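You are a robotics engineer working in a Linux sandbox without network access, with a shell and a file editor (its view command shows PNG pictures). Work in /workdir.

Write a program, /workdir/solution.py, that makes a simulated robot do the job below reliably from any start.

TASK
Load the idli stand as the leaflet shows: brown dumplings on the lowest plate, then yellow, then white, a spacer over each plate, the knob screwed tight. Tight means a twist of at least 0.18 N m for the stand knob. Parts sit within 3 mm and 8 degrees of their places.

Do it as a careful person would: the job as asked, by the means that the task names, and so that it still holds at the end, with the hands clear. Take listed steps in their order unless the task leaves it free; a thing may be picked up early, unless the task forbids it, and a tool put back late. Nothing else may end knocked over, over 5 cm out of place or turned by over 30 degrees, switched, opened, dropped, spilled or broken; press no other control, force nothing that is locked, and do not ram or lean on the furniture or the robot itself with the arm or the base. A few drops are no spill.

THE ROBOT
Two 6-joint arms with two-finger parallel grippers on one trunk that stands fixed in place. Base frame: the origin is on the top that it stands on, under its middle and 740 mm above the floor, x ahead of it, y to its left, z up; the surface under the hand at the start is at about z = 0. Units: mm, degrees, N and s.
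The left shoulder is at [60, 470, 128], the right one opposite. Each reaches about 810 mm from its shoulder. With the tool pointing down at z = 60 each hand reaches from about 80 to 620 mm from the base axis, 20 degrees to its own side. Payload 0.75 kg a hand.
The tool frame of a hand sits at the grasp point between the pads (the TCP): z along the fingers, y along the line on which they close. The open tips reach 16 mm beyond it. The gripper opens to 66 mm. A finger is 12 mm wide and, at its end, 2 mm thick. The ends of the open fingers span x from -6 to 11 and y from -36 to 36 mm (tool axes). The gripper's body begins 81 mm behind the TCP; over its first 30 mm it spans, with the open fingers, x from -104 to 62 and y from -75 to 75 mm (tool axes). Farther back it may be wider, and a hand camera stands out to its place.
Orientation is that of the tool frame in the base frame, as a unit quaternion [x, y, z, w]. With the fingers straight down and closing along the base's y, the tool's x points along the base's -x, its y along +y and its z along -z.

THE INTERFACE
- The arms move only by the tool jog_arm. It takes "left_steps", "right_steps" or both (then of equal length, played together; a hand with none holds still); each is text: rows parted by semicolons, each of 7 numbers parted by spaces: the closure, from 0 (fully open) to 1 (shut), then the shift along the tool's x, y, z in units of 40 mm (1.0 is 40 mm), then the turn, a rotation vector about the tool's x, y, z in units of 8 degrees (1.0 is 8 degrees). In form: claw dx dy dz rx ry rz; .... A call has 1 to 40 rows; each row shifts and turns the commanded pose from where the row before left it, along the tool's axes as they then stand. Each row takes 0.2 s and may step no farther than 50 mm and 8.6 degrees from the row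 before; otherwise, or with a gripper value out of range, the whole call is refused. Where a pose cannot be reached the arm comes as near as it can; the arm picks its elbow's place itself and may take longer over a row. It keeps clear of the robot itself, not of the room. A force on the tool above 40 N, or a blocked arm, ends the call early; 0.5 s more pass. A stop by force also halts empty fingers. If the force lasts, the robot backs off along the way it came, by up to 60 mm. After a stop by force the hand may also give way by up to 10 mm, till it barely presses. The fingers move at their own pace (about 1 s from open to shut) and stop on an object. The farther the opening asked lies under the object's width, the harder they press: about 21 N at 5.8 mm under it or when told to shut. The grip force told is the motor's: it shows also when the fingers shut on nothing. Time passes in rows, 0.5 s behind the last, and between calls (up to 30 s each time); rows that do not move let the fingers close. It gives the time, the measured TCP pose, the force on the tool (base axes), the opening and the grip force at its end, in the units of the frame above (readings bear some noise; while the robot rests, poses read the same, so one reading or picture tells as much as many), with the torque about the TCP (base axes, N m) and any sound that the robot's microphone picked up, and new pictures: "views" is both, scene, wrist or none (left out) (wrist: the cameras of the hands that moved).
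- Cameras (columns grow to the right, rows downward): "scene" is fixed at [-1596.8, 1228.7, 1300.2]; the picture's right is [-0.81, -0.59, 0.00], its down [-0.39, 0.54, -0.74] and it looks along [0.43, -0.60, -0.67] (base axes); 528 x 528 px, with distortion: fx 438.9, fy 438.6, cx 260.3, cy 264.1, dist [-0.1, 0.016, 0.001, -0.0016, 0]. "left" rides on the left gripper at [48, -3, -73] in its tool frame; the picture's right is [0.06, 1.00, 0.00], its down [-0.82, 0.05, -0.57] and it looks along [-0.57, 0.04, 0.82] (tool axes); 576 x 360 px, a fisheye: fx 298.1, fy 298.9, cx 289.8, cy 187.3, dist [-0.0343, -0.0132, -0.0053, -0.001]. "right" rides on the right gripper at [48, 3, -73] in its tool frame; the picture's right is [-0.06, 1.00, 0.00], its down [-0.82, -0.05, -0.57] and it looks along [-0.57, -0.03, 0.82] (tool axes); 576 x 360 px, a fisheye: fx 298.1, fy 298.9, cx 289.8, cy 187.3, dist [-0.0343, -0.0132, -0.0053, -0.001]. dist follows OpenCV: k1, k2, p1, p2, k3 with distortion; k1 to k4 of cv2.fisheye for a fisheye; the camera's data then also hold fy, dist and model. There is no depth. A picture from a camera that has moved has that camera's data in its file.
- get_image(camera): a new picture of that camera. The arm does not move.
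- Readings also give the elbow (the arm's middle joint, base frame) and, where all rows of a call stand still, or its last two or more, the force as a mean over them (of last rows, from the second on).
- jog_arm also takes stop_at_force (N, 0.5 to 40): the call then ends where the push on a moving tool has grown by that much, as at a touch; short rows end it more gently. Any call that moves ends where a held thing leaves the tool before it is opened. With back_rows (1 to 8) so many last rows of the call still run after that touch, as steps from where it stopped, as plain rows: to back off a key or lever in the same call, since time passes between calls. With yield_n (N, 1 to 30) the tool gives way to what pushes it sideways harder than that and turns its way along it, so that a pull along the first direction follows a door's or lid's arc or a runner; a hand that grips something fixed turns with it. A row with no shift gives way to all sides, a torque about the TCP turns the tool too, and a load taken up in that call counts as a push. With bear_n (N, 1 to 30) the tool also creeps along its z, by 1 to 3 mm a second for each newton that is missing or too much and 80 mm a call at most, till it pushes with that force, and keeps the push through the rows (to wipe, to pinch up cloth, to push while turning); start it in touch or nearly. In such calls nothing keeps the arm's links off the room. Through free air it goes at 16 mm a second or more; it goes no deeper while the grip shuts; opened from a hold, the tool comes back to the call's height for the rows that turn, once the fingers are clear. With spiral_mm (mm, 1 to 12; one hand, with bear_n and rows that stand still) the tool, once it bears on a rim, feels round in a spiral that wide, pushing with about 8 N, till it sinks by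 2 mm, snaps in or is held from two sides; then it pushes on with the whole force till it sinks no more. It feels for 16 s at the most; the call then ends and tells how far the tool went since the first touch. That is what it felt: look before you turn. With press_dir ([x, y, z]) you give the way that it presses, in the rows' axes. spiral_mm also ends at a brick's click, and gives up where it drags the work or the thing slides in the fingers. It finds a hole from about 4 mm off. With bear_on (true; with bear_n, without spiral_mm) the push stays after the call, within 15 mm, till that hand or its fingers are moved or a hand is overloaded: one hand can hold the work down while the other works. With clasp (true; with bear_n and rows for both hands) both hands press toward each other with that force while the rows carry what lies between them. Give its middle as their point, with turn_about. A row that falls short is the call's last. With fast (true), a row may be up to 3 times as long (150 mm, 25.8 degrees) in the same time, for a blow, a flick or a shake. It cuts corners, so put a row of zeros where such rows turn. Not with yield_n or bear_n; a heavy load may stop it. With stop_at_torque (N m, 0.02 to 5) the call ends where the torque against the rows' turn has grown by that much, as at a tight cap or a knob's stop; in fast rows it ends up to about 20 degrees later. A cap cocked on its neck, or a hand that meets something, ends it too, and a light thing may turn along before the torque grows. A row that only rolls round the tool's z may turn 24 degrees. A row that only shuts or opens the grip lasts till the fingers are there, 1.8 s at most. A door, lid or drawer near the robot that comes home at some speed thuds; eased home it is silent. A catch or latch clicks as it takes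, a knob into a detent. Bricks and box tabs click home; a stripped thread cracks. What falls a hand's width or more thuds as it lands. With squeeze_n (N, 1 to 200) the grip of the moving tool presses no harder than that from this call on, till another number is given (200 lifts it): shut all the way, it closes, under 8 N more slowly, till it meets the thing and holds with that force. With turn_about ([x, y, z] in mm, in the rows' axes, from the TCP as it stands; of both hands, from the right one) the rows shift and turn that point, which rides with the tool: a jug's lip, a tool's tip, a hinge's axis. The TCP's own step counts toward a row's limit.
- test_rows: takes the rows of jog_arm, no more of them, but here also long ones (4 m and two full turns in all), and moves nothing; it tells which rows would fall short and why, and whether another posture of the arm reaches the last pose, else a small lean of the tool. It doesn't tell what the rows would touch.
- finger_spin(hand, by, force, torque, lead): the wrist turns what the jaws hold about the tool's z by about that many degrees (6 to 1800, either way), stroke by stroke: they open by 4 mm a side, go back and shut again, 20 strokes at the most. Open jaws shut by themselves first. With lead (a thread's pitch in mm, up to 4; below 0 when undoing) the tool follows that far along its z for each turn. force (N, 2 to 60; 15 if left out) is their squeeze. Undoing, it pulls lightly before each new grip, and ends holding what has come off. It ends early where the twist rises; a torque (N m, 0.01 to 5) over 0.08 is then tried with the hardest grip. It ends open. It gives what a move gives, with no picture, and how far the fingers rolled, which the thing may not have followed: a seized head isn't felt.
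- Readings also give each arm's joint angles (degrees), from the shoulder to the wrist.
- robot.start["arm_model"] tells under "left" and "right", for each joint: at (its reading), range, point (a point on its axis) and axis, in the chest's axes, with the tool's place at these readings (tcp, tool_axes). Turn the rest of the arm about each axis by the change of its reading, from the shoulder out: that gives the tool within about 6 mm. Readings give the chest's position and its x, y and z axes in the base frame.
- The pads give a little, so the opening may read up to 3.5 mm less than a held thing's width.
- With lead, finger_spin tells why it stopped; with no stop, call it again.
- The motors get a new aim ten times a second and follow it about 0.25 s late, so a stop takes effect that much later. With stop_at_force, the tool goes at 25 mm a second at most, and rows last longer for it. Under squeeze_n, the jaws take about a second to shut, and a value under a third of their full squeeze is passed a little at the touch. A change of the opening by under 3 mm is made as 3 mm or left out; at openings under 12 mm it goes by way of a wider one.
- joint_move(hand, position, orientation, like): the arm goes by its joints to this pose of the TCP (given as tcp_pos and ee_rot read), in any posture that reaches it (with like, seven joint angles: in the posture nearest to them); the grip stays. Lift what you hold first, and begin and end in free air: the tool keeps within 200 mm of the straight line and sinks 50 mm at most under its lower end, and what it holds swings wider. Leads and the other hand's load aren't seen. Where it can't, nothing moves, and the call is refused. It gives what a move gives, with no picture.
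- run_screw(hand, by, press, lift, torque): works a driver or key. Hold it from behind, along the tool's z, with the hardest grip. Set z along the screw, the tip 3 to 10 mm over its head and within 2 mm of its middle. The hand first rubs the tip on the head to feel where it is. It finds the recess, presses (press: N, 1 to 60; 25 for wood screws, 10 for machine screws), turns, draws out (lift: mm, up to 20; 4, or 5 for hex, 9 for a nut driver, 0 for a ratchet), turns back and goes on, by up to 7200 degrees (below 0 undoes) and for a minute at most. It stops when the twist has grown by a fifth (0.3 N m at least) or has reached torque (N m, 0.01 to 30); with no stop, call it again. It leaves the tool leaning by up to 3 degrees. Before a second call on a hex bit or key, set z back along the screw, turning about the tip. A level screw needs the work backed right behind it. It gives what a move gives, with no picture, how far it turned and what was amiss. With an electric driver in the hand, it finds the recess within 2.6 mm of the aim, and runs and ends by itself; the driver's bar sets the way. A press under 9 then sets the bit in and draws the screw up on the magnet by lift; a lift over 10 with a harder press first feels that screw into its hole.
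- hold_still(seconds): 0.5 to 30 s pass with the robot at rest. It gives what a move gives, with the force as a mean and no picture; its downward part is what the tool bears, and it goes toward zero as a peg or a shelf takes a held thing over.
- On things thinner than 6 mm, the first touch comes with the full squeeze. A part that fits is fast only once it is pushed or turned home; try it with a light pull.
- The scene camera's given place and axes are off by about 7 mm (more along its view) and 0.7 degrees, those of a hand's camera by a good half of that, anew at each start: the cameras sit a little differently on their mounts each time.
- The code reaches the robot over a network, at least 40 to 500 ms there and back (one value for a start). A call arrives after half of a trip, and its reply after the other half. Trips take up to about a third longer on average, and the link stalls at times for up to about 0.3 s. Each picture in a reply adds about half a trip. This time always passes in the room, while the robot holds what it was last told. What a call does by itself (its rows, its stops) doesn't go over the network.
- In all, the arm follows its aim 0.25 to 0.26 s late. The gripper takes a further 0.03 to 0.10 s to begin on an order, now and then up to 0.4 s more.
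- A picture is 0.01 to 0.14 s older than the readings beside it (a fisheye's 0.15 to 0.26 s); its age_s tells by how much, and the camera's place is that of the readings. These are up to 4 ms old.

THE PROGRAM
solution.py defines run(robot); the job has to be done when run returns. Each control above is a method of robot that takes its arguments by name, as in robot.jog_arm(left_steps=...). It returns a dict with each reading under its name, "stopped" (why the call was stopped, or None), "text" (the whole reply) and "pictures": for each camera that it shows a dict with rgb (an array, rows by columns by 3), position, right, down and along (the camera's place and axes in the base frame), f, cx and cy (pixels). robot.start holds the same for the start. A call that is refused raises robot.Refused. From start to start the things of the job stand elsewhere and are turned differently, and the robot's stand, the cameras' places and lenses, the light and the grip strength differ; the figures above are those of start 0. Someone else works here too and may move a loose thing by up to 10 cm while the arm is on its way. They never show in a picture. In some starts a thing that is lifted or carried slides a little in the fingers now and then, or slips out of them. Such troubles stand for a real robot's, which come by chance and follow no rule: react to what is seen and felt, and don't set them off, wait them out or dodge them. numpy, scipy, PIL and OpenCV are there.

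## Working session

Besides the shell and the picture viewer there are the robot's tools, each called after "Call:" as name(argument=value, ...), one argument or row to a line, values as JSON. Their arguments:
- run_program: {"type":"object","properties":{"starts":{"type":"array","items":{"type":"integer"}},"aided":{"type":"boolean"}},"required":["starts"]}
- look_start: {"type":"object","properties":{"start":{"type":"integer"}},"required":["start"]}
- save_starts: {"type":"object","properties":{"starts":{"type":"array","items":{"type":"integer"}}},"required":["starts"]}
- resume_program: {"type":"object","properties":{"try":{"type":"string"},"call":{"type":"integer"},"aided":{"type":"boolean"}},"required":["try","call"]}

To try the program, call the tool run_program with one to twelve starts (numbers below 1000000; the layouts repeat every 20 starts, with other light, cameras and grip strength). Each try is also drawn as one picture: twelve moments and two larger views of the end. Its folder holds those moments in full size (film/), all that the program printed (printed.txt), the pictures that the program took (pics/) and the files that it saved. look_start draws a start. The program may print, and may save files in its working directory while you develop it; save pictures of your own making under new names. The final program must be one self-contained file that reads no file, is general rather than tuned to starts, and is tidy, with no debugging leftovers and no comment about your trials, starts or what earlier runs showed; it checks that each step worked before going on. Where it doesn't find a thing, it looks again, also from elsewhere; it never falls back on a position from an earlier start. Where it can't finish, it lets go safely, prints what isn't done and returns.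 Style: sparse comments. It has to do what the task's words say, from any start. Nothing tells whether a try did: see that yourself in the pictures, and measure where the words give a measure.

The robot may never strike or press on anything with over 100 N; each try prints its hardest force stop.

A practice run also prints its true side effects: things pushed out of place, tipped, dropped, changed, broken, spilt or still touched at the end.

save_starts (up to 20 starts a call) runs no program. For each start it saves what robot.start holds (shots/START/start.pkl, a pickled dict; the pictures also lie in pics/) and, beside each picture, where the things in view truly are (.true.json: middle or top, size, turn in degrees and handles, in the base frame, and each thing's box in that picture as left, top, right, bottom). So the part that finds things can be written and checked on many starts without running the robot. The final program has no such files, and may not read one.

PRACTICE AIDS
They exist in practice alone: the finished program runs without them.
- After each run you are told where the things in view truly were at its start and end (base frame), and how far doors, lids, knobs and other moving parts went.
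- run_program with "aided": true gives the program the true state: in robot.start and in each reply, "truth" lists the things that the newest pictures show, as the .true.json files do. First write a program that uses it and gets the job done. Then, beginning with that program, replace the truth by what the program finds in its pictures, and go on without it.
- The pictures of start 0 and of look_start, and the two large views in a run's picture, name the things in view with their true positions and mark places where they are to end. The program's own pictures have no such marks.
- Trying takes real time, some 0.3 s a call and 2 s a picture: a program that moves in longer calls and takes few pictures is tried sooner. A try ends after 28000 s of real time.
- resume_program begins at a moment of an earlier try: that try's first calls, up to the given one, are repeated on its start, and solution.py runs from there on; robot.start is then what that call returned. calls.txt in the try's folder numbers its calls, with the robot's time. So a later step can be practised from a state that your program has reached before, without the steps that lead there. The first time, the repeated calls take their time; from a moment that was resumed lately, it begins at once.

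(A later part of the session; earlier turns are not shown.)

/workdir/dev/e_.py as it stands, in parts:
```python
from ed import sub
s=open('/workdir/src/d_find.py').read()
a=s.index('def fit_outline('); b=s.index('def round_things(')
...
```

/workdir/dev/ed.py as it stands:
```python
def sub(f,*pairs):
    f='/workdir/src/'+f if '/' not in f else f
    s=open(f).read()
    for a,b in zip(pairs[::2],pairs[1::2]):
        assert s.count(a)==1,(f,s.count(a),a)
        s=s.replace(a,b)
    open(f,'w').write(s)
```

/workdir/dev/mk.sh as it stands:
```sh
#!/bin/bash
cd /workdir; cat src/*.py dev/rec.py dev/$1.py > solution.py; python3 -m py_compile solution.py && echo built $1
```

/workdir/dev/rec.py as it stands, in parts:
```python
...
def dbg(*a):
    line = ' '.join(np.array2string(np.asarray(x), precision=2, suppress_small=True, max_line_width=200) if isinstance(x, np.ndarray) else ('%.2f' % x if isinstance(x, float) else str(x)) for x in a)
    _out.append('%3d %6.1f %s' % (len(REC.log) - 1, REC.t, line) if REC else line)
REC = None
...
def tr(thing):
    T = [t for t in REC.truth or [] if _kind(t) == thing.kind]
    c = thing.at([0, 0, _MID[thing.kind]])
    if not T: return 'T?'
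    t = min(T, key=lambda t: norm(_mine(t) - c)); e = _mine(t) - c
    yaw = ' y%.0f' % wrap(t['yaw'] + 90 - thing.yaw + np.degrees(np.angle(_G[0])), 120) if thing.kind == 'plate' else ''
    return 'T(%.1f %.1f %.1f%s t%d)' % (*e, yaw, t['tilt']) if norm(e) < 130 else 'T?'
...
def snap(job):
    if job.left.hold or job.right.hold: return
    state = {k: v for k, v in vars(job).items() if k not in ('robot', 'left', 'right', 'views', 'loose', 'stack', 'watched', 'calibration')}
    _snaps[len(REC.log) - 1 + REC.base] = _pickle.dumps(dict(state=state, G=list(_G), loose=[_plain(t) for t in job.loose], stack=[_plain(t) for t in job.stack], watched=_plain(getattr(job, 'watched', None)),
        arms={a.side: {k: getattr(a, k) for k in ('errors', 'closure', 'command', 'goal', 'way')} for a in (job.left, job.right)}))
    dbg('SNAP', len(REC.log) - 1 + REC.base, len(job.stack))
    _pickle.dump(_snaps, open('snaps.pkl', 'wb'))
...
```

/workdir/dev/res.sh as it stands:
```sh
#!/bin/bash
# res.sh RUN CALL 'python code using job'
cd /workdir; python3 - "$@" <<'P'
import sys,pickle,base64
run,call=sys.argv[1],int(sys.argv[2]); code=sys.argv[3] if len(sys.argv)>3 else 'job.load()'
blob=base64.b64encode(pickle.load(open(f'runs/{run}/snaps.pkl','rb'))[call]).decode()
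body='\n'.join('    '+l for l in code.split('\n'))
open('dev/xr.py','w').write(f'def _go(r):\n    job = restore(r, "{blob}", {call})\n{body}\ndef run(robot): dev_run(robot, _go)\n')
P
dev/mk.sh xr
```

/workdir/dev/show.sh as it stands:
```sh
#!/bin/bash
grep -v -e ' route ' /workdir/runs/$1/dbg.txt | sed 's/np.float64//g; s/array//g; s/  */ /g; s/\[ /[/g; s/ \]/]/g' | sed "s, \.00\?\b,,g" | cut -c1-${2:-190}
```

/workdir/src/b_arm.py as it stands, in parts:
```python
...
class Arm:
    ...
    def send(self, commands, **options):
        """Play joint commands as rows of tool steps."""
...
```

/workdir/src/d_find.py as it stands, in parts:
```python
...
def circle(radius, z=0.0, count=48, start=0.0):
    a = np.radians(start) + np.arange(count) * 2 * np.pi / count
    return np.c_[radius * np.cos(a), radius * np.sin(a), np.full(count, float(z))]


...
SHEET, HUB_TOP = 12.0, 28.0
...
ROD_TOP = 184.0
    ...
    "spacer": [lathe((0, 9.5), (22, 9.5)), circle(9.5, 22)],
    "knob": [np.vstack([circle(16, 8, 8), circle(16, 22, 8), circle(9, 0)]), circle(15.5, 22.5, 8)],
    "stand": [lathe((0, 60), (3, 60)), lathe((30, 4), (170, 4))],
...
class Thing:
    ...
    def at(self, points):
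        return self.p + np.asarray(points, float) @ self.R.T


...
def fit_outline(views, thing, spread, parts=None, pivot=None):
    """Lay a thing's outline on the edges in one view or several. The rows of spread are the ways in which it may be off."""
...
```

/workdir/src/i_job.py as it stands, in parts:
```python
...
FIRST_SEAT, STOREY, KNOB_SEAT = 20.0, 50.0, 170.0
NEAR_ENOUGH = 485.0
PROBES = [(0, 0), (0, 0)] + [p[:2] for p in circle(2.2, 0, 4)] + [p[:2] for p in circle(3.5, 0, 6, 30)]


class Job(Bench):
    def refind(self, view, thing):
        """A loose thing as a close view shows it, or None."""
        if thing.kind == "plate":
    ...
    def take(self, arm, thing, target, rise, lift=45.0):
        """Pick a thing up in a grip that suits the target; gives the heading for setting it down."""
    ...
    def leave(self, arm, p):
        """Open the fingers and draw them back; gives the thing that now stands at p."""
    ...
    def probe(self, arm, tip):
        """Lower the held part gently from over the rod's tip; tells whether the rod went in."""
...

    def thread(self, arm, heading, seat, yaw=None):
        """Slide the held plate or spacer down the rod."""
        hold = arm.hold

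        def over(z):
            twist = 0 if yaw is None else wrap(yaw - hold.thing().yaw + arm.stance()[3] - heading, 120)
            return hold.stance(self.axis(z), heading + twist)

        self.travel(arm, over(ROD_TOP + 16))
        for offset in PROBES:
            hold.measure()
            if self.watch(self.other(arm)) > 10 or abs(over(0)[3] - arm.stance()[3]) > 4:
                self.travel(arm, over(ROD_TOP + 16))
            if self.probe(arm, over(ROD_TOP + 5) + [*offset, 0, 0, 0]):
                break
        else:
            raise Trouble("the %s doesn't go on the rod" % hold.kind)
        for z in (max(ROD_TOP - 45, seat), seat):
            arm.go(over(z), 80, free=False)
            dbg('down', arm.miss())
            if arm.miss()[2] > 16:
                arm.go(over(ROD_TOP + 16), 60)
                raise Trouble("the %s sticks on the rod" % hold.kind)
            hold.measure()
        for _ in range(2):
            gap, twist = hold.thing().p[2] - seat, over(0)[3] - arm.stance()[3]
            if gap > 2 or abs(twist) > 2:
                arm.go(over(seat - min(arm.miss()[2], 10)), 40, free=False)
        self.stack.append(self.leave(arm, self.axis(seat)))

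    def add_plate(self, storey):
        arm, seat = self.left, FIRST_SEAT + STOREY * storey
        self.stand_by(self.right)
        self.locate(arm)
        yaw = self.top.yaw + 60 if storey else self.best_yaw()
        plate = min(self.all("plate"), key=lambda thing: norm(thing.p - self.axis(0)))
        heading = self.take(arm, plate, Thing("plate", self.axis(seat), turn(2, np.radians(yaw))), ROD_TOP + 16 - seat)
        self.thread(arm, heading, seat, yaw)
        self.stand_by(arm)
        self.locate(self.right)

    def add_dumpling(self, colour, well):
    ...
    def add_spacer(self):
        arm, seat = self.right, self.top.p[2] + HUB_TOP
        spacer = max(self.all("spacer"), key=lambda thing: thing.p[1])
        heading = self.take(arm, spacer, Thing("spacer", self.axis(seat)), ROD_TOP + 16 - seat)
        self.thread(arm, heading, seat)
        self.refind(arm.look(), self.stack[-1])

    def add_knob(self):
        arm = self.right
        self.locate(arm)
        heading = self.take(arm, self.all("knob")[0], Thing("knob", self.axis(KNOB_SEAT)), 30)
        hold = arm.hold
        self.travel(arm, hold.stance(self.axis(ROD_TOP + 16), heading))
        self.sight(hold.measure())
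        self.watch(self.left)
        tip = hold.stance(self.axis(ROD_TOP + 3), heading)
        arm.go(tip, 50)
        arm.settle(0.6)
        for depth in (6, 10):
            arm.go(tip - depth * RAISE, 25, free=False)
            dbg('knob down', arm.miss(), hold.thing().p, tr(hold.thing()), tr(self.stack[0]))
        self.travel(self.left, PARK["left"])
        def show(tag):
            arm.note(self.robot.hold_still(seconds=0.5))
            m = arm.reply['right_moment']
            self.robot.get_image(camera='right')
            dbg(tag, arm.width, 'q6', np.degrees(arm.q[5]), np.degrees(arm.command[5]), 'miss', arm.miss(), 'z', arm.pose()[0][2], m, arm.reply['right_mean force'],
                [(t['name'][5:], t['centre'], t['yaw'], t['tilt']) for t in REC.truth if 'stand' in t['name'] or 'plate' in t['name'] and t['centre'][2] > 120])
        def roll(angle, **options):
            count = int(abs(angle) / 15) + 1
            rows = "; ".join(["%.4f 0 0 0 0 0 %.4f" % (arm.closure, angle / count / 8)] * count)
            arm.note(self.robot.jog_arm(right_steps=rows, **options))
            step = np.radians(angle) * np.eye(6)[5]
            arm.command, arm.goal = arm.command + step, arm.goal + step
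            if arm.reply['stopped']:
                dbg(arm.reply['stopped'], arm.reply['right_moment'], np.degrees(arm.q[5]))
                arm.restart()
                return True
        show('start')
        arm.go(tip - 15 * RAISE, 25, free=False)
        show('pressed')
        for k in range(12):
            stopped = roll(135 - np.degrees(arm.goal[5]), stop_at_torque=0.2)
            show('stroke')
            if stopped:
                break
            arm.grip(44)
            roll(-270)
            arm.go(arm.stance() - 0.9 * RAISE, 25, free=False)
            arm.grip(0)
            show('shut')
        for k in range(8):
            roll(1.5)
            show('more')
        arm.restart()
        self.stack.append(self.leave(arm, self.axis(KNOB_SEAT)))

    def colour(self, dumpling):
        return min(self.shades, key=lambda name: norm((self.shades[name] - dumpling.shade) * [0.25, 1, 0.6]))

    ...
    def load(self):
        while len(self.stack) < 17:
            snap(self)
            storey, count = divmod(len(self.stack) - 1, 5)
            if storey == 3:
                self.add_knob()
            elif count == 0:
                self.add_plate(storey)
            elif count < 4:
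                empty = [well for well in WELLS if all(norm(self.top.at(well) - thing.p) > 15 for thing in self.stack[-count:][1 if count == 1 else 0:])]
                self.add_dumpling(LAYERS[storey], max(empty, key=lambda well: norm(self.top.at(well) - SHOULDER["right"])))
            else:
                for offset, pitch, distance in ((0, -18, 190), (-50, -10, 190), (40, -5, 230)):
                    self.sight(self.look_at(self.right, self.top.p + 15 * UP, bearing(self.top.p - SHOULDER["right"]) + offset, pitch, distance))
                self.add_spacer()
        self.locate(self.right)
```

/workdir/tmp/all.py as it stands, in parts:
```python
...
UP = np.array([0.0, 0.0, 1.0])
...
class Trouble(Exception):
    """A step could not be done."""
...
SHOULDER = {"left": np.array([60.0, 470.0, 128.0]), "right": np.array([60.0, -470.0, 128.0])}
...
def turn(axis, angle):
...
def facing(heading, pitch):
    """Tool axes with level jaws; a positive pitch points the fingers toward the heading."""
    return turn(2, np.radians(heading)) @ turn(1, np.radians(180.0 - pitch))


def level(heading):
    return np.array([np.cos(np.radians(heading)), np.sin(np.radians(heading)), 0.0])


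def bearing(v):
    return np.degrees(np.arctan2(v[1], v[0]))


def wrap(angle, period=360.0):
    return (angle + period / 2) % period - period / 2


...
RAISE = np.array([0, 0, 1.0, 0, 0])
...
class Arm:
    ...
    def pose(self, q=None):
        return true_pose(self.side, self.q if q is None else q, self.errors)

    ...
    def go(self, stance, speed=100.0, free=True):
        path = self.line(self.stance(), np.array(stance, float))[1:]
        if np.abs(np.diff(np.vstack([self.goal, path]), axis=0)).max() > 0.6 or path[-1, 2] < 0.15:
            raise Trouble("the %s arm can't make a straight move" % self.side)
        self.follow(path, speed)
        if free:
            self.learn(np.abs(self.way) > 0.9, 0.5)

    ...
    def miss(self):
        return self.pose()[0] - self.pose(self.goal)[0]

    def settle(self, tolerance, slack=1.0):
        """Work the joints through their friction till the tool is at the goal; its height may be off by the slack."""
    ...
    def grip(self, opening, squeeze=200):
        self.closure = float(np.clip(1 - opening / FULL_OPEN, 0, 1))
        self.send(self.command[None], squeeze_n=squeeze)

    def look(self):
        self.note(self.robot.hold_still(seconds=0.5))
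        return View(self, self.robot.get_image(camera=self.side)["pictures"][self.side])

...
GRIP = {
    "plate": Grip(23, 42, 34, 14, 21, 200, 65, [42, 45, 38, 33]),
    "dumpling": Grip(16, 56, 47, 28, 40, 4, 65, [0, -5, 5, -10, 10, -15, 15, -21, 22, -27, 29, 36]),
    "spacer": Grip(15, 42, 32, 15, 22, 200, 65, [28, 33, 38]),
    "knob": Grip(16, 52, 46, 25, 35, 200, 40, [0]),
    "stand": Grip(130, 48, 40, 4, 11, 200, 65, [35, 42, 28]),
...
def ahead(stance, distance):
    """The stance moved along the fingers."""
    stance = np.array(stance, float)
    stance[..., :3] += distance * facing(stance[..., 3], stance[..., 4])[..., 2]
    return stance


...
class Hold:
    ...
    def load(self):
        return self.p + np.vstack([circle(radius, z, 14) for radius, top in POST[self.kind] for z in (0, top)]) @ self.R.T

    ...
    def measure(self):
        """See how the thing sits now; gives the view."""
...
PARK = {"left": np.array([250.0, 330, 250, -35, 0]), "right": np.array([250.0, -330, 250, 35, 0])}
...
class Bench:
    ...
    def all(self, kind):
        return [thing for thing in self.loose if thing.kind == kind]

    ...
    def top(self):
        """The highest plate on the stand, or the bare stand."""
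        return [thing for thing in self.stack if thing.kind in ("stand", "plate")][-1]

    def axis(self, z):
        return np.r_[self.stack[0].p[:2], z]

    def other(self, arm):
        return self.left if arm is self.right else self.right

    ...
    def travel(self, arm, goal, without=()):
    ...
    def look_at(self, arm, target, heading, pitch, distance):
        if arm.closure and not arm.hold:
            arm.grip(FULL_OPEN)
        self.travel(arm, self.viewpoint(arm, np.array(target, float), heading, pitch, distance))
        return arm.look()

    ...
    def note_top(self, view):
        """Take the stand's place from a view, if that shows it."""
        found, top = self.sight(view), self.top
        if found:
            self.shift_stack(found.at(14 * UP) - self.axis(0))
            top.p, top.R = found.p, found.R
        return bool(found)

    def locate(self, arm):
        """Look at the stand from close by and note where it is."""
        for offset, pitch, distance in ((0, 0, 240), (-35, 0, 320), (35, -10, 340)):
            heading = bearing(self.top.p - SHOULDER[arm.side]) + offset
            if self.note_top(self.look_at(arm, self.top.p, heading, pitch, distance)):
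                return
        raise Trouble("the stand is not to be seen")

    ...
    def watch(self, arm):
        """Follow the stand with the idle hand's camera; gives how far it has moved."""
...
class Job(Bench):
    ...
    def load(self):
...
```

```bash
cd /workdir; dev/show.sh 019_start6 260 | head -70; dev/show.sh 023_start6 260 | head -60; sed -n 1,200p dev/xr.py | cut -c1-220
```

```text
 4 785.2 sight right plate [-0.17 -0.43 0.] 0.80 1.00 152.57 12 T(0.5 0.1 0.0 y-1 t0)
 4 785.2 choose right knob 14.69 15.95 140.00 65.00 0
 8 791.3 refind knob [-1.22 0.77 0.] 0.83 1.00 T(0.9 -0.9 0.5 t0)
 8 791.3 found knob [-1.22 0.77 0.] 0.83 T(0.9 -0.9 0.5 t0)
 11 795.1 settled 2
 12 796.4 shut 30.10 [0.71 0.47 -0.01]
 15 799.2 inhand knob [0.66 0.84 0.32] [-0. 2.37 0.87] 0.75 0.75 T(0.9 -0.1 0.1 t1)
 19 806.9 inhand knob [-0.27 -0.25 0.38] [0. -1.03 0.06] 0.75 0.75 T(-0.3 -1.1 0.9 t3)
 19 806.9 sight right plate [-0.03 0.22 0.] 0.57 0.76 152.67 6 T(0.3 -0.2 0.0 y-1 t0)
 21 808.6 sight left plate [-0.77 1. 0.] 0.65 1.00 152.29 12 T(1.2 -1.0 0.0 y-0 t0)
 24 812.1 settled 2
 25 813.6 knob down [0.37 0.08 0.55] [289.35 -29.15 181.55] T(0.0 -1.0 0.9 t2) T(0.5 0.1 0.0 t0)
 26 814.8 knob down [0.27 0.17 4.1] [289.34 -28.82 181.11] T(0.1 -1.2 1.4 t2) T(0.5 0.1 0.0 t0)
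 29 818.3 start 30.10 q6 -0.73 -0.76 miss [0.17 0.37 2.8] z 205.32 [-0.01, 0.03, -0.07] [2.76, 6.5, 2.6] [('stand', [295.0, -29.0, 92.0], -86.0, 0), ('plate', [294.0, -29.0, 134.0], -58.0, 0), (' knob', [295.0, -30.0, 192.0], 179.0, 2)]
 32 821.2 pressed 30.10 q6 -0.64 -0.76 miss [-0.02 1.36 4.2] z 201.72 [-0.07, -0.1, -0.03] [3.44, 7.76, 5.91] [('stand', [295.0, -29.0, 92.0], -86.0, 0), ('plate', [294.0, -29.0, 134.0], -58.0, 0), (' knob', [295.0, -29.0, 189.0], 178.0, 0)]
 35 826.0 stroke 29.90 q6 134.50 135.00 miss [-0.12 0.35 3.32] z 200.84 [0.07, -0.15, 0.08] [1.14, 2.5, 0.39] [('stand', [295.0, -29.0, 92.0], -86.0, 0), ('plate', [294.0, -29.0, 134.0], -58.0, 0), (' knob', [295.0, -29.0, 188.0], 41.0, 0)]
 41 835.9 shut 31.00 q6 -134.65 -134.65 miss [0.6 1.25 0.62] z 197.24 [0.02, 0.0, 0.04] [-0.39, -1.39, 0.03] [('stand', [295.0, -29.0, 92.0], -86.0, 0), ('plate', [294.0, -29.0, 134.0], -58.0, 0), (' knob', [295.0, -29.0, 188.0], 41.0, 0)]
 44 841.5 stroke 31.00 q6 134.88 135.16 miss [-0.59 1.84 0.04] z 196.66 [0.04, 0.01, 0.08] [-2.84, -5.73, 0.01] [('stand', [295.0, -29.0, 92.0], -87.0, 0), ('plate', [294.0, -29.0, 134.0], -58.0, 0), (' knob', [295.0, -29.0, 187.0], 132.0, 0)]
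 50 850.8 shut 29.90 q6 -134.59 -135.00 miss [-1.28 1.03 -2.44] z 193.28 [-0.09, 0.02, -0.03] [4.4, 9.99, 1.83] [('stand', [295.0, -29.0, 92.0], -87.0, 0), ('plate', [294.0, -29.0, 134.0], -58.0, 0), (' knob', [295.0, -29.0, 187.0], 132.0, 0)]
 53 856.8 stroke 29.70 q6 134.81 135.00 miss [-0.98 -2.18 -2.99] z 192.73 [-0.13, 0.26, 0.11] [1.7, 3.33, 0.77] [('stand', [294.0, -31.0, 92.0], -107.0, 0), ('plate', [293.0, -31.0, 134.0], -78.0, 0), (' knob', [294.0, -31.0, 187.0], -139.0, 0)]
 59 866.1 shut 30.80 q6 -134.54 -135.00 miss [0.41 -1.16 -0.74] z 194.08 [-0.16, 0.0, 0.03] [2.9, 4.99, 1.29] [('stand', [294.0, -31.0, 92.0], -107.0, 0), ('plate', [293.0, -32.0, 134.0], -78.0, 0), (' knob', [294.0, -31.0, 187.0], -139.0, 0)]
 62 872.5 stroke 30.20 q6 134.71 135.00 miss [-0.58 -1.27 -1.72] z 193.10 [-0.07, 0.02, 0.06] [0.47, 0.7, -0.52] [('stand', [295.0, -33.0, 92.0], -111.0, 0), ('plate', [294.0, -34.0, 134.0], -82.0, 0), (' knob', [295.0, -33.0, 186.0], -45.0, 0)]
 68 881.7 shut 30.20 q6 -134.82 -135.00 miss [1.1 -2.36 0.77] z 194.69 [-0.03, -0.03, -0.03] [1.14, 1.47, 1.94] [('stand', [295.0, -33.0, 92.0], -111.0, 0), ('plate', [295.0, -33.0, 134.0], -82.0, 0), (' knob', [295.0, -33.0, 186.0], -45.0, 0)]
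 71 887.3 stroke 30.10 q6 134.64 135.00 miss [-0.19 -1.87 -0.21] z 193.71 [0.02, 0.17, 0.12] [0.24, -0.57, 0.17] [('stand', [295.0, -33.0, 92.0], -114.0, 0), ('plate', [295.0, -33.0, 134.0], -85.0, 0), (' knob', [295.0, -33.0, 185.0], 44.0, 0)]
 77 896.5 shut 30.40 q6 -134.69 -135.00 miss [0.9 -2.37 0.47] z 193.49 [0.1, 0.03, -0.1] [0.57, -0.01, -0.26] [('stand', [295.0, -32.0, 92.0], -113.0, 0), ('plate', [295.0, -33.0, 134.0], -85.0, 0), (' knob', [295.0, -32.0, 185.0], 45.0, 0)]
 80 902.1 stroke 30.10 q6 134.88 135.00 miss [1.1 -1.97 -0.23] z 192.79 [-0.19, 0.14, 0.08] [2.17, 3.37, 0.71] [('stand', [296.0, -33.0, 92.0], -116.0, 0), ('plate', [296.0, -33.0, 134.0], -87.0, 0), (' knob', [296.0, -33.0, 184.0], 139.0, 0)]
 86 911.6 shut 30.60 q6 -134.28 -135.00 miss [1.8 -2.76 0.78] z 192.90 [0.11, -0.1, -0.04] [-0.54, -2.06, 0.15] [('stand', [296.0, -33.0, 92.0], -116.0, 0), ('plate', [296.0, -33.0, 134.0], -87.0, 0), (' knob', [296.0, -33.0, 184.0], 139.0, 0)]
 89 917.2 stroke 30.20 q6 134.81 135.00 miss [0.21 -1.17 0.26] z 192.38 [-0.05, 0.14, 0.1] [1.38, 1.64, -0.16] [('stand', [296.0, -32.0, 92.0], -117.0, 0), ('plate', [295.0, -32.0, 134.0], -88.0, 0), (' knob', [296.0, -32.0, 183.0], -133.0, 0)]
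 95 926.7 shut 30.20 q6 -134.57 -135.00 miss [1.3 -2.27 0.57] z 191.79 [-0.07, -0.02, -0.12] [0.74, 0.8, -0.09] [('stand', [297.0, -32.0, 92.0], -116.0, 0), ('plate', [296.0, -32.0, 134.0], -88.0, 0), (' knob', [297.0, -32.0, 183.0], -132.0, 0)]
 98 932.3 stroke 29.70 q6 134.55 135.00 miss [1.59 -2.37 0.26] z 191.48 [-0.08, 0.11, 0.1] [-0.48, -2.11, -0.09] [('stand', [297.0, -32.0, 92.0], -116.0, 0), ('plate', [296.0, -32.0, 134.0], -88.0, 0), (' knob', [296.0, -32.0, 182.0], -37.0, 0)]
104 941.6 shut 31.00 q6 -134.32 -135.00 miss [0.71 -2.67 0.89] z 191.21 [-0.05, -0.12, -0.07] [-2.73, -5.4, -0.11] [('stand', [297.0, -32.0, 92.0], -116.0, 0), ('plate', [296.0, -32.0, 134.0], -88.0, 0), (' knob', [296.0, -32.0, 182.0], -37.0, 0)]
107 949.2 stroke 31.00 q6 134.81 135.00 miss [1.1 -2.17 0.37] z 190.69 [0.0, 0.14, 0.16] [1.1, 0.97, -0.14] [('stand', [295.0, -31.0, 92.0], 171.0, 0), ('plate', [295.0, -31.0, 134.0], -161.0, 0), (' knob', [295.0, -31.0, 181.0], 55.0, 0)]
113 958.4 shut 29.50 q6 -134.66 -135.00 miss [1.19 -0.77 0.63] z 190.05 [-0.03, -0.03, -0.14] [2.08, 4.0, 0.44] [('stand', [295.0, -31.0, 92.0], 171.0, 0), ('plate', [295.0, -31.0, 134.0], -161.0, 0), (' knob', [295.0, -31.0, 181.0], 55.0, 0)]
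114 965.9 stopped in row 18 (right hand): the torque grew by the amount asked; the commanded pose is now the measured one [-0.09, 0.04, -0.01] 134.34
116 967.0 stroke 29.50 q6 134.34 134.34 miss [0. 0. 0.] z 189.98 [-0.12, 0.03, -0.01] [0.52, 0.85, 1.87] [('stand', [296.0, -32.0, 92.0], -93.0, 0), ('plate', [295.0, -32.0, 134.0], -65.0, 0), (' knob', [296.0, -32.0, 181.0], 148.0, 0)]
119 969.3 more 29.50 q6 135.09 135.84 miss [0. 0.1 0.] z 189.98 [-0.08, 0.07, 0.22] [1.0, 1.49, 1.5] [('stand', [296.0, -32.0, 92.0], -93.0, 0), ('plate', [295.0, -32.0, 134.0], -65.0, 0), (' knob', [296.0, -32.0, 181.0], 147.0, 0)]
122 971.5 more 29.50 q6 136.54 137.34 miss [-0. 0.3 -0.01] z 189.97 [-0.09, 0.09, 0.19] [1.16, 1.32, 2.04] [('stand', [296.0, -32.0, 92.0], -94.0, 0), ('plate', [295.0, -32.0, 134.0], -66.0, 0), (' knob', [296.0, -32.0, 181.0], 146.0, 0)]
125 973.7 more 29.50 q6 138.05 138.84 miss [0. 0.3 0.] z 189.98 [-0.15, 0.06, 0.15] [3.19, 5.91, 6.08] [('stand', [296.0, -32.0, 92.0], -94.0, 0), ('plate', [295.0, -32.0, 134.0], -66.0, 0), (' knob', [296.0, -32.0, 181.0], 144.0, 0)]
128 976.0 more 29.50 q6 139.75 140.34 miss [-0.09 -0.3 0.01] z 189.99 [-0.09, 0.14, 0.14] [0.15, -1.11, 1.02] [('stand', [295.0, -32.0, 92.0], -96.0, 0), ('plate', [295.0, -33.0, 134.0], -68.0, 0), (' knob', [295.0, -32.0, 181.0], 143.0, 0)]
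131 978.2 more 29.50 q6 141.25 141.84 miss [-0.09 -0.1 0.01] z 189.99 [-0.09, 0.08, 0.19] [1.33, 1.47, 1.91] [('stand', [295.0, -32.0, 92.0], -97.0, 0), ('plate', [295.0, -32.0, 134.0], -69.0, 0), (' knob', [295.0, -32.0, 181.0], 141.0, 0)]
134 980.5 more 29.50 q6 142.77 143.34 miss [0. 0.2 -0.01] z 189.97 [-0.07, 0.06, 0.22] [1.5, 1.82, 1.95] [('stand', [296.0, -32.0, 92.0], -98.0, 0), ('plate', [295.0, -32.0, 134.0], -70.0, 0), (' knob', [296.0, -32.0, 181.0], 140.0, 0)]
137 982.7 more 29.50 q6 144.10 144.84 miss [-0.09 -0.2 -0.08] z 189.90 [-0.15, 0.08, 0.19] [1.39, 1.67, 2.14] [('stand', [295.0, -32.0, 92.0], -99.0, 0), ('plate', [295.0, -33.0, 134.0], -71.0, 0), (' knob', [295.0, -32.0, 181.0], 139.0, 0)]
140 984.9 more 29.50 q6 145.54 146.34 miss [-0.1 0. -0.09] z 189.89 [-0.09, 0.1, 0.2] [1.3, 1.49, 1.94] [('stand', [295.0, -32.0, 92.0], -100.0, 0), ('plate', [295.0, -32.0, 134.0], -72.0, 0), (' knob', [295.0, -32.0, 181.0], 137.0, 0)]
140 984.9 leave knob [1.94 -2.6 -5.63] miss [0. 0. 0.] T(-1.3 -0.0 5.1 t0)
 5 962.1 start 29.50 q6 -134.89 [290.36 -31.06 190.05] -0.13 [-0.12, -0.09, -0.1] [2. 4. 0.] L [248.1 332.2 251.] [-0. 0. 0.] [(3, (-161, 0)), (8, (20, 0)), (13, (-161, 0)), (15, (166, 0)), (18, (55, 0))] 
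 7 963.7 sight right plate [-0.85 -0.61 0.] 0.50 0.74 -70.59 6 T(0.1 0.2 0.0 y-0 t0)
 15 977.2 settled 5
 22 982.1 over 29.50 q6 -134.89 [290.26 -31.26 190.05] -0.07 [-0.09, -0.08, -0.05] [1. 2. 0.] L [316.8 4.1 155.9] [4. -3. -1.] [(3, (-161, 0)), (8, (20, 0)), (10, (164, 0)), (13, (-161, 0)), (15, (166, 0)), (18, (55, 0))] 
 28 987.7 touch 29.50 q6 -134.85 [290.17 -31.26 190.06] -0.05 [-0.06, -0.07, -0.08] [1. 2. -0.] L [316.9 4.1 148.2] [-0. 0. 2.] [(3, (-161, 0)), (8, (20, 0)), (10, (164, 0)), (13, (-161, 0)), (15, (166, 0)), (18, (55, 0))] 
 34 993.0 down 8 29.50 q6 -134.86 [290.17 -31.36 189.96] -0.11 [-0.04, -0.02, -0.1] [1. 1. -0.] L [317.8 2. 146.4] [1. -1. 5.] [(3, (-161, 0)), (8, (20, 0)), (10, (164, 0)), (13, (-161, 0)), (15, (166, 0)), (18, (55, 0))] 
 40 998.4 down 16 29.50 q6 -134.86 [290.17 -31.36 189.96] -0.08 [-0.04, -0.08, -0.06] [1. 1. -0.] L [318.4 0.7 146.1] [1. -0. 9.] [(3, (-161, 0)), (8, (20, 0)), (10, (164, 0)), (13, (-161, 0)), (15, (166, 0)), (18, (55, 0))] 
 46 1003.9 down 24 29.50 q6 -134.86 [290.17 -31.36 189.96] -0.05 [-0.07, -0.03, -0.05] [1. 1. 0.] L [318.8 -1.1 145.7] [1. 0. 14.] [(3, (-161, 0)), (8, (20, 0)), (10, (164, 0)), (13, (-161, 0)), (15, (166, 0)), (18, (55, 0))] 
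 52 1009.3 down 30 29.50 q6 -134.86 [290.17 -31.46 189.96] -0.03 [-0.02, -0.02, -0.06] [1. 1. 0.] L [318.9 -2. 145.6] [-0. -0. 17.] [(3, (-161, 0)), (8, (20, 0)), (10, (164, 0)), (13, (-161, 0)), (15, (166, 0)), (18, (55, 0))] 
 58 1014.9 turn 29.50 q6 -117.24 [289.97 -31.67 189.98] 0.25 [0.15, 0.13, 0.14] [-1. -2. -0.] L [319. -2.2 145.7] [0. 0. 17.] [(3, (-161, 0)), (8, (20, 0)), (10, (163, 0)), (13, (-161, 0)), (15, (166, 0)), (18, (38, 0))] 
 64 1020.5 turn 29.50 q6 -99.34 [289.88 -31.77 189.9] 0.27 [0.12, 0.16, 0.14] [-1. -2. 0.] L [319. -2.3 145.7] [-0. 0. 17.] [(3, (-161, 0)), (8, (20, 0)), (10, (163, 0)), (13, (-161, 0)), (15, (166, 0)), (18, (20, 0))] 
 70 1026.1 turn 29.50 q6 -81.30 [289.78 -31.97 189.9] 0.32 [0.17, 0.15, 0.15] [-1. -2. -0.] L [318.9 -2.3 145.6] [0. 0. 16.] [(3, (-161, 0)), (8, (20, 0)), (10, (163, 0)), (13, (-161, 0)), (15, (165, 0)), (18, (2, 0))] 
 76 1031.7 turn 29.50 q6 -63.24 [289.68 -31.87 189.81] 0.36 [0.2, 0.19, 0.14] [2. 2. 2.] L [318.9 -2.4 145.6] [-0. -0. 17.] [(3, (-161, 0)), (8, (20, 0)), (10, (163, 0)), (13, (-162, 0)), (15, (165, 0)), (18, (-15, 0))] 
 82 1037.4 turn 29.50 q6 -45.41 [289.48 -31.87 189.81] 0.44 [0.24, 0.18, 0.18] [-1. -3. 0.] L [318.9 -2.4 145.5] [-0. 0. 17.] [(3, (-161, 0)), (8, (19, 0)), (10, (162, 0)), (13, (-162, 0)), (15, (165, 0)), (18, (-32, 0))] 
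 88 1043.0 turn 29.70 q6 -27.32 [289.48 -31.87 189.8] 0.52 [0.28, 0.2, 0.18] [-1. -2. 0.] L [318.9 -2.4 145.4] [-0. 0. 17.] [(3, (-162, 0)), (8, (19, 0)), (10, (162, 0)), (13, (-163, 0)), (15, (164, 0)), (18, (-49, 0))] 
 94 1048.5 turn 29.90 q6 -9.25 [288.99 -31.77 189.83] 0.61 [0.35, 0.28, 0.23] [-1. -2. 0.] L [320.1 -1.9 145.2] [0. 1. 16.] [(3, (-162, 0)), (8, (18, 0)), (10, (161, 0)), (13, (-164, 0)), (15, (163, 0)), (18, (-66, 0))] 
100 1054.1 turn 30.40 q6 8.45 [287.8 -31.08 189.79] 0.44 [0.26, 0.21, 0.15] [1. 3. 2.] L [320.8 -1.9 145.4] [0. 0. 16.] [(3, (-166, 0)), (8, (15, 0)), (10, (157, 0)), (13, (-167, 0)), (15, (159, 0)), (18, (-75, 0))] 
106 1059.7 turn 29.20 q6 26.89 [283.24 -29.91 189.78] 0.32 [0.2, 0.15, 0.13] [-5. -6. -0.] L [320.8 -2. 145.4] [1. -0. 16.] [(3, (-169, 0)), (8, (12, 0)), (10, (154, 0)), (13, (-170, 0)), (15, (156, 0)), (18, (-78, 0))] 
112 1065.4 turn 27.20 q6 44.99 [279.26 -27.33 189.64] 0.05 [0.05, 0.06, 0.03] [-4. -2. 0.] L [320.3 -2.9 144.1] [1. -2. 15.] [(3, (-171, 0)), (8, (10, 0)), (10, (152, 0)), (13, (-172, 0)), (15, (154, 0)), (18, (-80, 0))] 
118 1071.0 turn 18.00 q6 62.90 [271.72 -24.47 190.69] -0.02 [0.05, 0.02, 0.02] [-6. -1. 0.] L [320.8 -2.9 144.] [1. -2. 15.] [(3, (-171, 0)), (8, (10, 0)), (10, (152, 0)), (13, (-172, 0)), (15, (154, 0)), (18, (-80, 0))] 
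124 1076.8 turn 0.00 q6 79.20 [265.57 -20.4 191.73] -0.08 [-0.06, -0.04, -0.05] [0. 2. 1.] L [320.9 -3.2 144.6] [-0. 1. -0.] [(3, (-171, 0)), (8, (10, 0)), (10, (153, 0)), (13, (-172, 0)), (15, (155, 0)), (18, (-80, 0))] 
130 1082.5 turn 0.00 q6 96.74 [264.09 -20.11 192.04] 0.09 [0.08, 0.04, 0.08] [-1. -0. 0.] L [321. -3.2 144.7] [-0. 0. -0.] [(3, (-171, 0)), (8, (10, 0)), (10, (153, 0)), (13, (-172, 0)), (15, (155, 0)), (18, (-80, 0))] 
136 1088.1 turn 0.00 q6 114.80 [263.7 -20.1 193.63] 0.06 [0.1, 0.07, 0.07] [-0. 0. 1.] L [321.1 -3.2 144.7] [-0. 0. -0.] [(3, (-171, 0)), (8, (10, 0)), (10, (153, 0)), (13, (-172, 0)), (15, (155, 0)), (18, (-79, 0))] 
142 1093.6 turn 0.00 q6 132.91 [264.09 -20.3 193.62] 0.06 [0.05, 0.04, 0.08] [-2. -4. -1.] L [321.1 -3.2 144.7] [-0. 0. -0.] [(3, (-171, 0)), (8, (10, 0)), (10, (153, 0)), (13, (-171, 0)), (15, (155, 0)), (18, (-79, 0))] 
148 1099.2 turn 0.00 q6 150.70 [265.08 -20.4 193.42] 0.07 [0.09, 0.08, 0.06] [-1. -2. -0.] L [321.1 -3.2 144.7] [-0. 0. -0.] [(3, (-171, 0)), (8, (10, 0)), (10, (153, 0)), (13, (-171, 0)), (15, (155, 0)), (18, (-79, 0))] 
154 1104.7 open 45.50 q6 151.12 [252.99 -16.65 197.55] -0.03 [-0.05, -0.06, -0.06] [-3. 3. 7.] L [327.4 -0.6 145.9] [1. 1. 1.] [(3, (-172, 4)), (8, (9, 4)), (11, (152, 4)), (13, (-173, 4)), (16, (154, 4)), (18, (-80, 4))] 
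160 1111.0 lifted 45.70 q6 151.28 [253.39 -16.64 197.55] -0.06 [-0.02, -0.06, -0.04] [-5. -2. 3.] L [324.5 0.3 191.9] [1. -1. -3.] [(3, (-172, 3)), (8, (9, 3)), (11, (151, 3)), (13, (-173, 3)), (16, (154, 3)), (18, (-80, 3))] 
def _go(r):
    job = restore(r, "gASVCxkAAAAAAAB9lCiMBXN0YXRllH2UKIwHbGVhZmxldJSMFm51bXB5Ll9jb3JlLm11bHRpYXJyYXmUjAZzY2FsYXKUk5SMBW51bXB5lIwFZHR5cGWUk5SMAmY4lImIh5RSlChLA4wBPJROTk5K/////0r/////SwB0lGJDCBhtMbKrCX1AlIaUUpSMBnNoYWRlc5
    arm = job.right; arm.closure = 1.0; arm.restart(); robot = r; L = job.left; L.restart()
    def show(tag):
        m0 = arm.reply['right_moment'][2]; ms = []
        for _ in range(3):
            arm.note(robot.hold_still(seconds=0.5)); ms.append(arm.reply['right_moment'][2])
        L.note(arm.reply); robot.get_image(camera='right')
        T = list(REC.truth); robot.get_image(camera='scene'); T += REC.truth
        Y = {int(t['centre'][2] / 10): (int(t['yaw']), int(t['tilt'])) for t in T if 'stand' in t['name'] or 'plate' in t['name'] or 'spacer' in t['name']}
        dbg(tag, arm.width, 'q6', np.degrees(arm.q[5]), arm.pose()[0], m0, ms, np.array(arm.reply['right_mean force']).round(), 'L', L.pose()[0].round(1), np.array(arm.reply['left_mean force']).round(), sorted(Y.items())
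    def roll(angle, count, **options):
        rows = "; ".join(["%.4f 0 0 0 0 0 %.4f" % (arm.closure, angle / count / 8)] * count)
        arm.note(robot.jog_arm(right_steps=rows, **options))
    show('start')
    job.top.R = turn(2, np.radians(-70.0)); job.shift_stack(np.array([1.0, -2, 0]))
    job.note_top(arm.look())
    tip = job.axis(132) + 34 * level(job.top.yaw + 120)
    h, pitch = -120, 66
    s = np.r_[tip - facing(h, pitch) @ [8, 0, 16], h, pitch]
    L.grip(0)
    job.travel(L, ahead(s, -110) + 10 * RAISE)
    L.go(s + 12 * RAISE, 60); L.settle(1.0); L.look(); show('over')
    L.go(s, 25, free=False); show('touch')
    for d in (8, 16, 24, 30):
        L.go(s - d * RAISE, 25, free=False); arm.note(L.reply); show('down %d' % d)
        if arm.reply['left_mean force'][2] > 18: break
    for k in range(16):
        roll(18, 5); show('turn')
        if arm.reply['right_moment'][2] > 0.42: break
    arm.closure = 0.3; roll(0, 1); show('open')
    L.go(s + 15 * RAISE, 40); show('lifted')
def run(robot): dev_run(robot, _go)
```

```bash
cd /workdir/dev; python3 - <<'P'
from ed import sub
s=open('/workdir/src/i_job.py').read()
a=s.index('    def add_knob(self):'); b=s.index('    def colour(self')
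new='''    def add_knob(self):
        arm = self.right
        self.locate(arm)
        heading = self.take(arm, self.all("knob")[0], Thing("knob", self.axis(KNOB_SEAT)), 30)
        self.find_rod(arm, lambda z: arm.hold.stance(self.axis(z), heading))
        arm.roll(135 - np.degrees(arm.goal[5]))
        self.stack.append(self.leave(arm, self.axis(KNOB_SEAT + 7)))

    def see_knob(self, view):
        """Note how high the knob is on the rod and how it is turned."""
        knob = self.stack[-1]
        fits = [fit_outline(view, Thing("knob", self.axis(knob.p[2]), turn(2, np.radians(yaw))), [0.6, 0.6, 3, 0, 0, 6]) for yaw in (0, 15, 30)]
        found = max(fits, key=lambda fit: fit.score)
        dbg('see knob', found.p - self.axis(0), found.score, found.seen, found.yaw, tr(found))
        if found.score < 0.55:
            raise Trouble("the knob is not on the rod")
        knob.p[2], knob.R = np.clip(found.p[2], KNOB_SEAT, KNOB_SEAT + 8), found.R
        return found.p[2]

    def shut_on_knob(self, arm):
        """Grip the knob and bear down on it a little."""
        arm.grip(0)
        dbg('knob grip', arm.width, arm.miss(), arm.pose()[0])
        if not GRIP["knob"].least < arm.width < GRIP["knob"].most:
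            raise Trouble("the fingers missed the knob")
        arm.go(arm.stance() - 4 * RAISE, 30, free=False)

    def reach_knob(self, roll):
        """Grip the knob on the rod by two flats, with the wrist rolled about this far; gives the wrist's own friction."""
        arm, knob = self.right, self.stack[-1]
        heading = bearing(knob.p - SHOULDER["right"]) - roll
        arm.grip(GRIP["knob"].loose)
        self.travel(arm, np.r_[self.axis(KNOB_GRIP + 45), heading, 0])
        self.see_knob(arm.look())
        heading += wrap(knob.yaw + 22.5 - heading, 45)
        arm.go(np.r_[self.axis(KNOB_GRIP + 45), heading, 0], 150)
        friction = np.mean([arm.roll(angle) * np.sign(angle) for angle in (8, 8, -8, -8)])
        dbg('friction', friction)
        arm.go(np.r_[self.axis(KNOB_GRIP), heading, 0], 70)
        arm.settle(0.7, 1.5)
        self.shut_on_knob(arm)
        return friction

    def regrip(self, angle):
        arm = self.right
        arm.grip(GRIP["knob"].loose)
        arm.roll(-angle)
        arm.go(arm.stance() + 4 * RAISE, 30, free=False)
        self.shut_on_knob(arm)

    def let_knob_go(self):
        self.right.grip(GRIP["knob"].loose)
        self.right.go(self.right.stance() + 45 * RAISE, 70)

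    def run_down(self):
        """Turn the knob till the stand begins to turn with it."""
        arm = self.right
        self.locate(arm)
        self.travel(self.left, PARK["left"])
        friction = self.reach_knob(-130)
        for count in range(1, 40):
            twist = arm.roll(90) - friction
            dbg('stroke', count, twist, arm.miss(), knobs())
            if twist > SNUG and (count == 3 * (count // 3) or arm.roll(0) is not None):
                break
            if count % 3 == 0:
                self.regrip(270)
        else:
            raise Trouble("the knob doesn't screw down")
        self.let_knob_go()
        self.stack[-1].p[2] = KNOB_SEAT

    def steady_stand(self):
        """Press the left fingertips on the top plate, between two dumplings."""
        arm, plate = self.left, self.top

        def stance():
            land = LAND + wrap(plate.yaw - LAND, 120)
            if abs(land - LAND) > 25:
                raise Trouble("the stand didn't turn with the knob")
            heading = np.clip(land - 180, -120, -80)
            return np.r_[plate.at(SHEET * UP) + 46 * level(land) - facing(heading, 68) @ [8, 0, 16], heading, 68]

        arm.grip(0)
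        self.travel(arm, ahead(stance(), -90) + 25 * RAISE)
        self.note_top(arm.look())
        arm.go(stance() + 12 * RAISE, 60)
        arm.settle(1.5, 3.0)
        arm.go(stance() - 30 * RAISE, 25, free=False)
        dbg('press', arm.miss(), arm.reply['left_ft_force'], knobs())
        if arm.miss()[2] < 18:
            raise Trouble("the left hand doesn't bear on the plate")

    def tighten(self):
        arm = self.right
        self.run_down()
        self.locate(arm)
        spin = (self.top.yaw - LAND + 10) % 120 - 10
        friction = self.reach_knob(70 - max(spin, 0))
        if spin > 10:
            dbg('spin', spin, arm.roll(spin) - friction, knobs())
            self.top.R = turn(2, np.radians(LAND))
        self.steady_stand()
        twist = 0.0
        for _ in range(60):
            if np.degrees(arm.goal[5]) > 145:
                self.regrip(90)
            twist = arm.roll(9) - friction
            dbg('tighten', twist, arm.width, np.degrees(arm.q[5]), arm.miss(), knobs())
            if twist > TIGHT:
                break
        arm.grip(GRIP["knob"].loose)
        self.left.go(self.left.stance() + 45 * RAISE, 40)
        self.left.go(ahead(self.left.stance(), -90), 90)
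        self.let_knob_go()
        self.travel(self.left, PARK["left"])
        view = self.look_at(arm, self.axis(150), bearing(self.top.p - SHOULDER["right"]), 25, 220)
        self.note_top(view)
        self.see_knob(view)
        self.tight = True

'''
s=s[:a]+new+s[b:]
open('/workdir/src/i_job.py','w').write(s)
sub('i_job.py','''NEAR_ENOUGH = 485.0
''','''NEAR_ENOUGH = 485.0
KNOB_GRIP = 197.0
# Twists on the knob (N m) at which the free stand turns along and at which the knob is tight with a good margin.
SNUG, TIGHT = 0.11, 0.35
# The bearing from the rod at which the left hand can press on the top plate.
LAND = 80.0
''',
'''    def thread(self, arm, heading, seat, yaw=None):
''','''    def find_rod(self, arm, over):
        """Bring the held part on to the rod's tip. over(z) is the stance that holds it on the axis at that height."""
        self.travel(arm, over(ROD_TOP + 16))
        for offset in PROBES:
            arm.hold.measure()
            if self.watch(self.other(arm)) > 10 or abs(over(0)[3] - arm.stance()[3]) > 4:
                self.travel(arm, over(ROD_TOP + 16))
            if self.probe(arm, over(ROD_TOP + 5) + [*offset, 0, 0, 0]):
                return
        raise Trouble("the %s doesn't go on the rod" % arm.hold.kind)

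    def thread(self, arm, heading, seat, yaw=None):
''','''        self.travel(arm, over(ROD_TOP + 16))
        for offset in PROBES:
            hold.measure()
            if self.watch(self.other(arm)) > 10 or abs(over(0)[3] - arm.stance()[3]) > 4:
                self.travel(arm, over(ROD_TOP + 16))
            if self.probe(arm, over(ROD_TOP + 5) + [*offset, 0, 0, 0]):
                break
        else:
            raise Trouble("the %s doesn't go on the rod" % hold.kind)
''','''        self.find_rod(arm, over)
''','''        self.locate(self.right)
''' if False else '''                self.add_spacer()
        self.locate(self.right)''','''                self.add_spacer()
        snap(self)
        self.tighten()''',
"            if twist > SNUG and (count == 3 * (count // 3) or arm.roll(0) is not None):\n","            if twist > SNUG:\n")
sub('d_find.py','''"knob": [np.vstack([circle(16, 8, 8), circle(16, 22, 8), circle(9, 0)]), circle(15.5, 22.5, 8)],''','''"knob": [np.vstack([circle(16, 8, 8), circle(16, 22, 8)]), circle(15.5, 22.5, 8)],''')
open('/workdir/dev/rec.py','a').write('''
def knobs():
    d = REC.r.get_image(camera='scene'); REC.log.append(('get_image', {}, {'truth': d.get('truth')}))
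    return [(t['name'][5:10], t['centre'], t['yaw'], t['tilt']) for t in d.get('truth') or [] if 'stand' in t['name'] or 'plate' in t['name'] and t['centre'][2] > 120] if REC.truth else ''
''')
P
cd /workdir; sed -i 's/^def knobs():/def knobs():\n    if not REC.truth: return ""/' dev/rec.py; dev/res.sh 018_start6 543 'job.load()'
```

```text
built xr
```

Call:
resume_program(
  try="018_start6",
  call=543,
  aided=true,
)

```text
start 6: the program ran to its end; ended at 866 s after 62 calls; force stops 0; side effects: none; picture: runs/025_start6/film.png
truly, at the start (base frame, mm): idli stand middle [309.0, 34.0, 92.0], turned -89.0 degrees; idli plate middle [251.0, 201.0, 18.0], turned -89.0 degrees; brass spacer middle [425.0, -133.0, 15.0], turned -90.0 degrees; brown dumpling middle [218.0, -150.0, 23.0], turned -90.0 degrees; brown dumpling middle [287.0, -225.0, 23.0], turned -90.0 degrees; brown dumpling middle [356.0, -300.0, 23.0], turned -90.0 degrees; idli plate middle [248.0, 365.0, 18.0], turned -89.0 degrees; brass spacer middle [425.0, -188.0, 15.0], turned -90.0 degrees; yellow dumpling middle [287.0, -150.0, 23.0], turned -90.0 degrees; yellow dumpling middle [356.0, -225.0, 23.0], turned -90.0 degrees; yellow dumpling middle [218.0, -300.0, 23.0], turned -90.0 degrees; idli plate middle [391.0, 286.0, 18.0], turned -89.0 degrees; brass spacer middle [425.0, -243.0, 15.0], turned -90.0 degrees; white dumpling middle [356.0, -150.0, 23.0], turned -90.0 degrees; white dumpling middle [218.0, -225.0, 23.0], turned -90.0 degrees; white dumpling middle [287.0, -300.0, 23.0], turned -90.0 degrees
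truly, at the end (base frame, mm): idli stand middle [294.0, -29.0, 92.0], turned -86.0 degrees; idli plate middle [293.0, -29.0, 34.0], turned -57.0 degrees; brown dumpling middle [292.0, 11.0, 42.0], turned -71.0 degrees; idli plate middle [293.0, -29.0, 134.0], turned -57.0 degrees; yellow dumpling middle [258.0, -12.0, 92.0], turned -134.0 degrees; idli plate middle [293.0, -29.0, 84.0], turned 124.0 degrees; brass spacer middle [293.0, -29.0, 159.0], turned -90.0 degrees; white dumpling middle [291.0, 12.0, 142.0], turned -147.0 degrees; white dumpling middle [330.0, -47.0, 142.0], turned -156.0 degrees; white dumpling middle [259.0, -51.0, 142.0], turned -85.0 degrees; stand knob middle [294.0, -29.0, 187.0], turned 131.0 degrees; green tray middle [320.0, 284.0, 7.0], turned -89.0 degrees; blue tray middle [320.0, -225.0, 7.0], turned -90.0 degrees; leaflet middle [577.0, 9.0, 133.0], turned -89.0 degrees
^^^^
  File "solution.py", line 169, in send
    self.note(self.robot.jog_arm(**{self.side + "_steps": rows}, **options))
              ~~~~~~~~~~~~~~~~~~^^^^^^^^^^^^^^^^^^^^^^^^^^^^^^^^^^^^^^^^^^^
  File "solution.py", line 1463, in g
    d = f(**kw); s.log.append((n, kw, d)); s.t = d.get('t', s.t); s.truth = d.get('truth') or s.truth; return d
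           ~~~~~~~~~~~~^^
Refused: row 1 steps farther than a row can; nothing moved
```

```bash
cd /workdir; dev/show.sh 025_start6 200; python3 - <<'P'
import pickle
log=pickle.load(open('runs/025_start6/log.pkl','rb'))
for n,kw,d in log[-4:]: print(n,{k:str(v)[:200] for k,v in kw.items()})
P
```

```text
 0 0.0 SNAP 543 16
 4 785.2 sight right plate [-0.08 -0.44 0.] 0.80 1.00 152.51 12 T(0.4 0.0 0.0 y-0 t0)
 4 785.2 choose right knob 14.69 15.95 140.00 65.00 0
 8 791.3 refind knob [-1.13 0.84 0.] 0.83 1.00 T(0.8 -1.0 0.5 t0)
 8 791.3 found knob [-1.13 0.84 0.] 0.83 T(0.8 -1.0 0.5 t0)
 13 796.9 settled 4
 14 798.2 shut 30.10 [0.12 -0.41 -0.05]
 17 801.0 inhand knob [0.61 1.02 -0.22] [-0. 2.32 -0.15] 0.76 0.76 T(1.0 -0.3 0.2 t0)
 21 808.8 inhand knob [0.05 -0.31 -0.01] [-0.02 0.18 -0.38] 0.75 0.75 T(-0.3 -0.9 0.9 t2)
 23 810.4 sight left plate [-0.89 1.08 0.] 0.66 1.00 152.25 12 T(1.3 -1.0 0.0 y-0 t0)
 28 815.6 settled 4
 29 817.3 probe 14 [-0.2 -0.22 -0.37] [-0.01 1.06 3.79] 177.30 T(0.4 -1.1 0.2 t0) T(0.4 0.0 0.0 t0)
 30 821.4 leave knob [1.4 1.01 -0.73] miss [-0.09 0.16 2.7] T(-0.9 0.1 0.3 t0)
 32 824.5 SNAP 575 17
 36 832.4 sight right plate [-0.02 -0. 0.] 0.74 1.00 152.61 12 T(-0.6 0.0 0.0 y-1 t0)
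 41 841.9 see knob [-0.79 0.08 176.24] 0.72 1.00 38.41 T(1.2 -0.0 0.3 t0)
 46 847.1 friction 0.07
 52 853.4 settled 5
 53 854.5 knob grip 30.80 [-0.76 0.03 -0.43] [288.25 -29.16 197.87]
 56 858.6 stroke 1 0.05 [-0.56 0.33 3.52] [('stand', [295.0, -29.0, 92.0], -86.0, 0), ('plate', [294.0, -30.0, 134.0], -58.0, 0), (' knob', [294.0, -30.0, 188.0], -50.0, 0)]
 58 861.7 stroke 2 0.07 [0.43 -0.06 3.13] [('stand', [293.0, -29.0, 92.0], -86.0, 0), ('plate', [293.0, -30.0, 134.0], -57.0, 0), (' knob', [293.0, -29.0, 188.0], -139.0, 0)]
 60 864.8 stroke 3 0.03 [-0.35 -1.27 2.68] [('stand', [294.0, -29.0, 92.0], -86.0, 0), ('plate', [293.0, -29.0, 134.0], -57.0, 0), (' knob', [294.0, -29.0, 187.0], 131.0, 0)]
 61 866.1 Traceback (most recent call last):
 File "solution.py", line 1474, in dev_run
 try: fn(REC)
 ~~^^^^^
 File "solution.py", line 1538, in _go
 job.load()
 ~~~~~~~~^^
 File "solution.py", line 1455, in load
 self.tighten()
 ~~~~~~~~~~~~^^
 File "solution.py", line 1400, in tighten
 self.run_down()
 ~~~~~~~~~~~~~^^
 File "solution.py", line 1371, in run_down
 self.regrip(270)
 ~~~~~~~~~~~^^^^^
 File "solution.py", line 1351, in regrip
 arm.roll(-angle)
 ~~~~~~~~^^^^^^^^
 File "solution.py", line 228, in roll
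 self.send((self.command + step)[None])
 ~~~~~~~~~^^^^^^^^^^^^^^^^^^^^^^^^^^^^^
 File "solution.py", line 169, in send
 self.note(self.robot.jog_arm(**{self.side + "_steps": rows}, **options))
 ~~~~~~~~~~~~~~~~~~^^^^^^^^^^^^^^^^^^^^^^^^^^^^^^^^^^^^^^^^^^^
 File "solution.py", line 1463, in g
 d = f(**kw); s.log.append((n, kw, d)); s.t = d.get('t', s.t); s.truth = d.get('truth') or s.truth; return d
 ~~~~~~~~~~~~^^
Refused: row 1 steps farther than a row can; nothing moved

get_image {}
jog_arm {'right_steps': '1.00000 0.00000 0.00000 0.00000 0.00000 0.00000 1.02273; 1.00000 0.00000 0.00000 0.00000 0.00000 -0.00000 1.02273; 1.00000 0.00000 0.00000 0.00000 -0.00000 -0.00000 1.02273; 1.00000 0.00000 0.00000 0.'}
get_image {}
jog_arm {'right_steps': '0.30408 0.00000 0.00000 0.00000 0.00000 0.00000 0.00000', 'squeeze_n': '200'}
```

```bash
cd /workdir/dev; python3 - <<'P'
from ed import sub
sub('b_arm.py','self.send((self.command + step)[None])','self.send(self.command + np.linspace(0 * step, step, int(abs(angle) / 8.2) + 2)[1:])')
P
cd /workdir; dev/res.sh 025_start6 575 'job.load()'; ls runs/025_start6
```

```text
built xr
calls.txt
dbg.txt
film
film.png
log.pkl
pics
printed.txt
snaps.pkl
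solution.py
```

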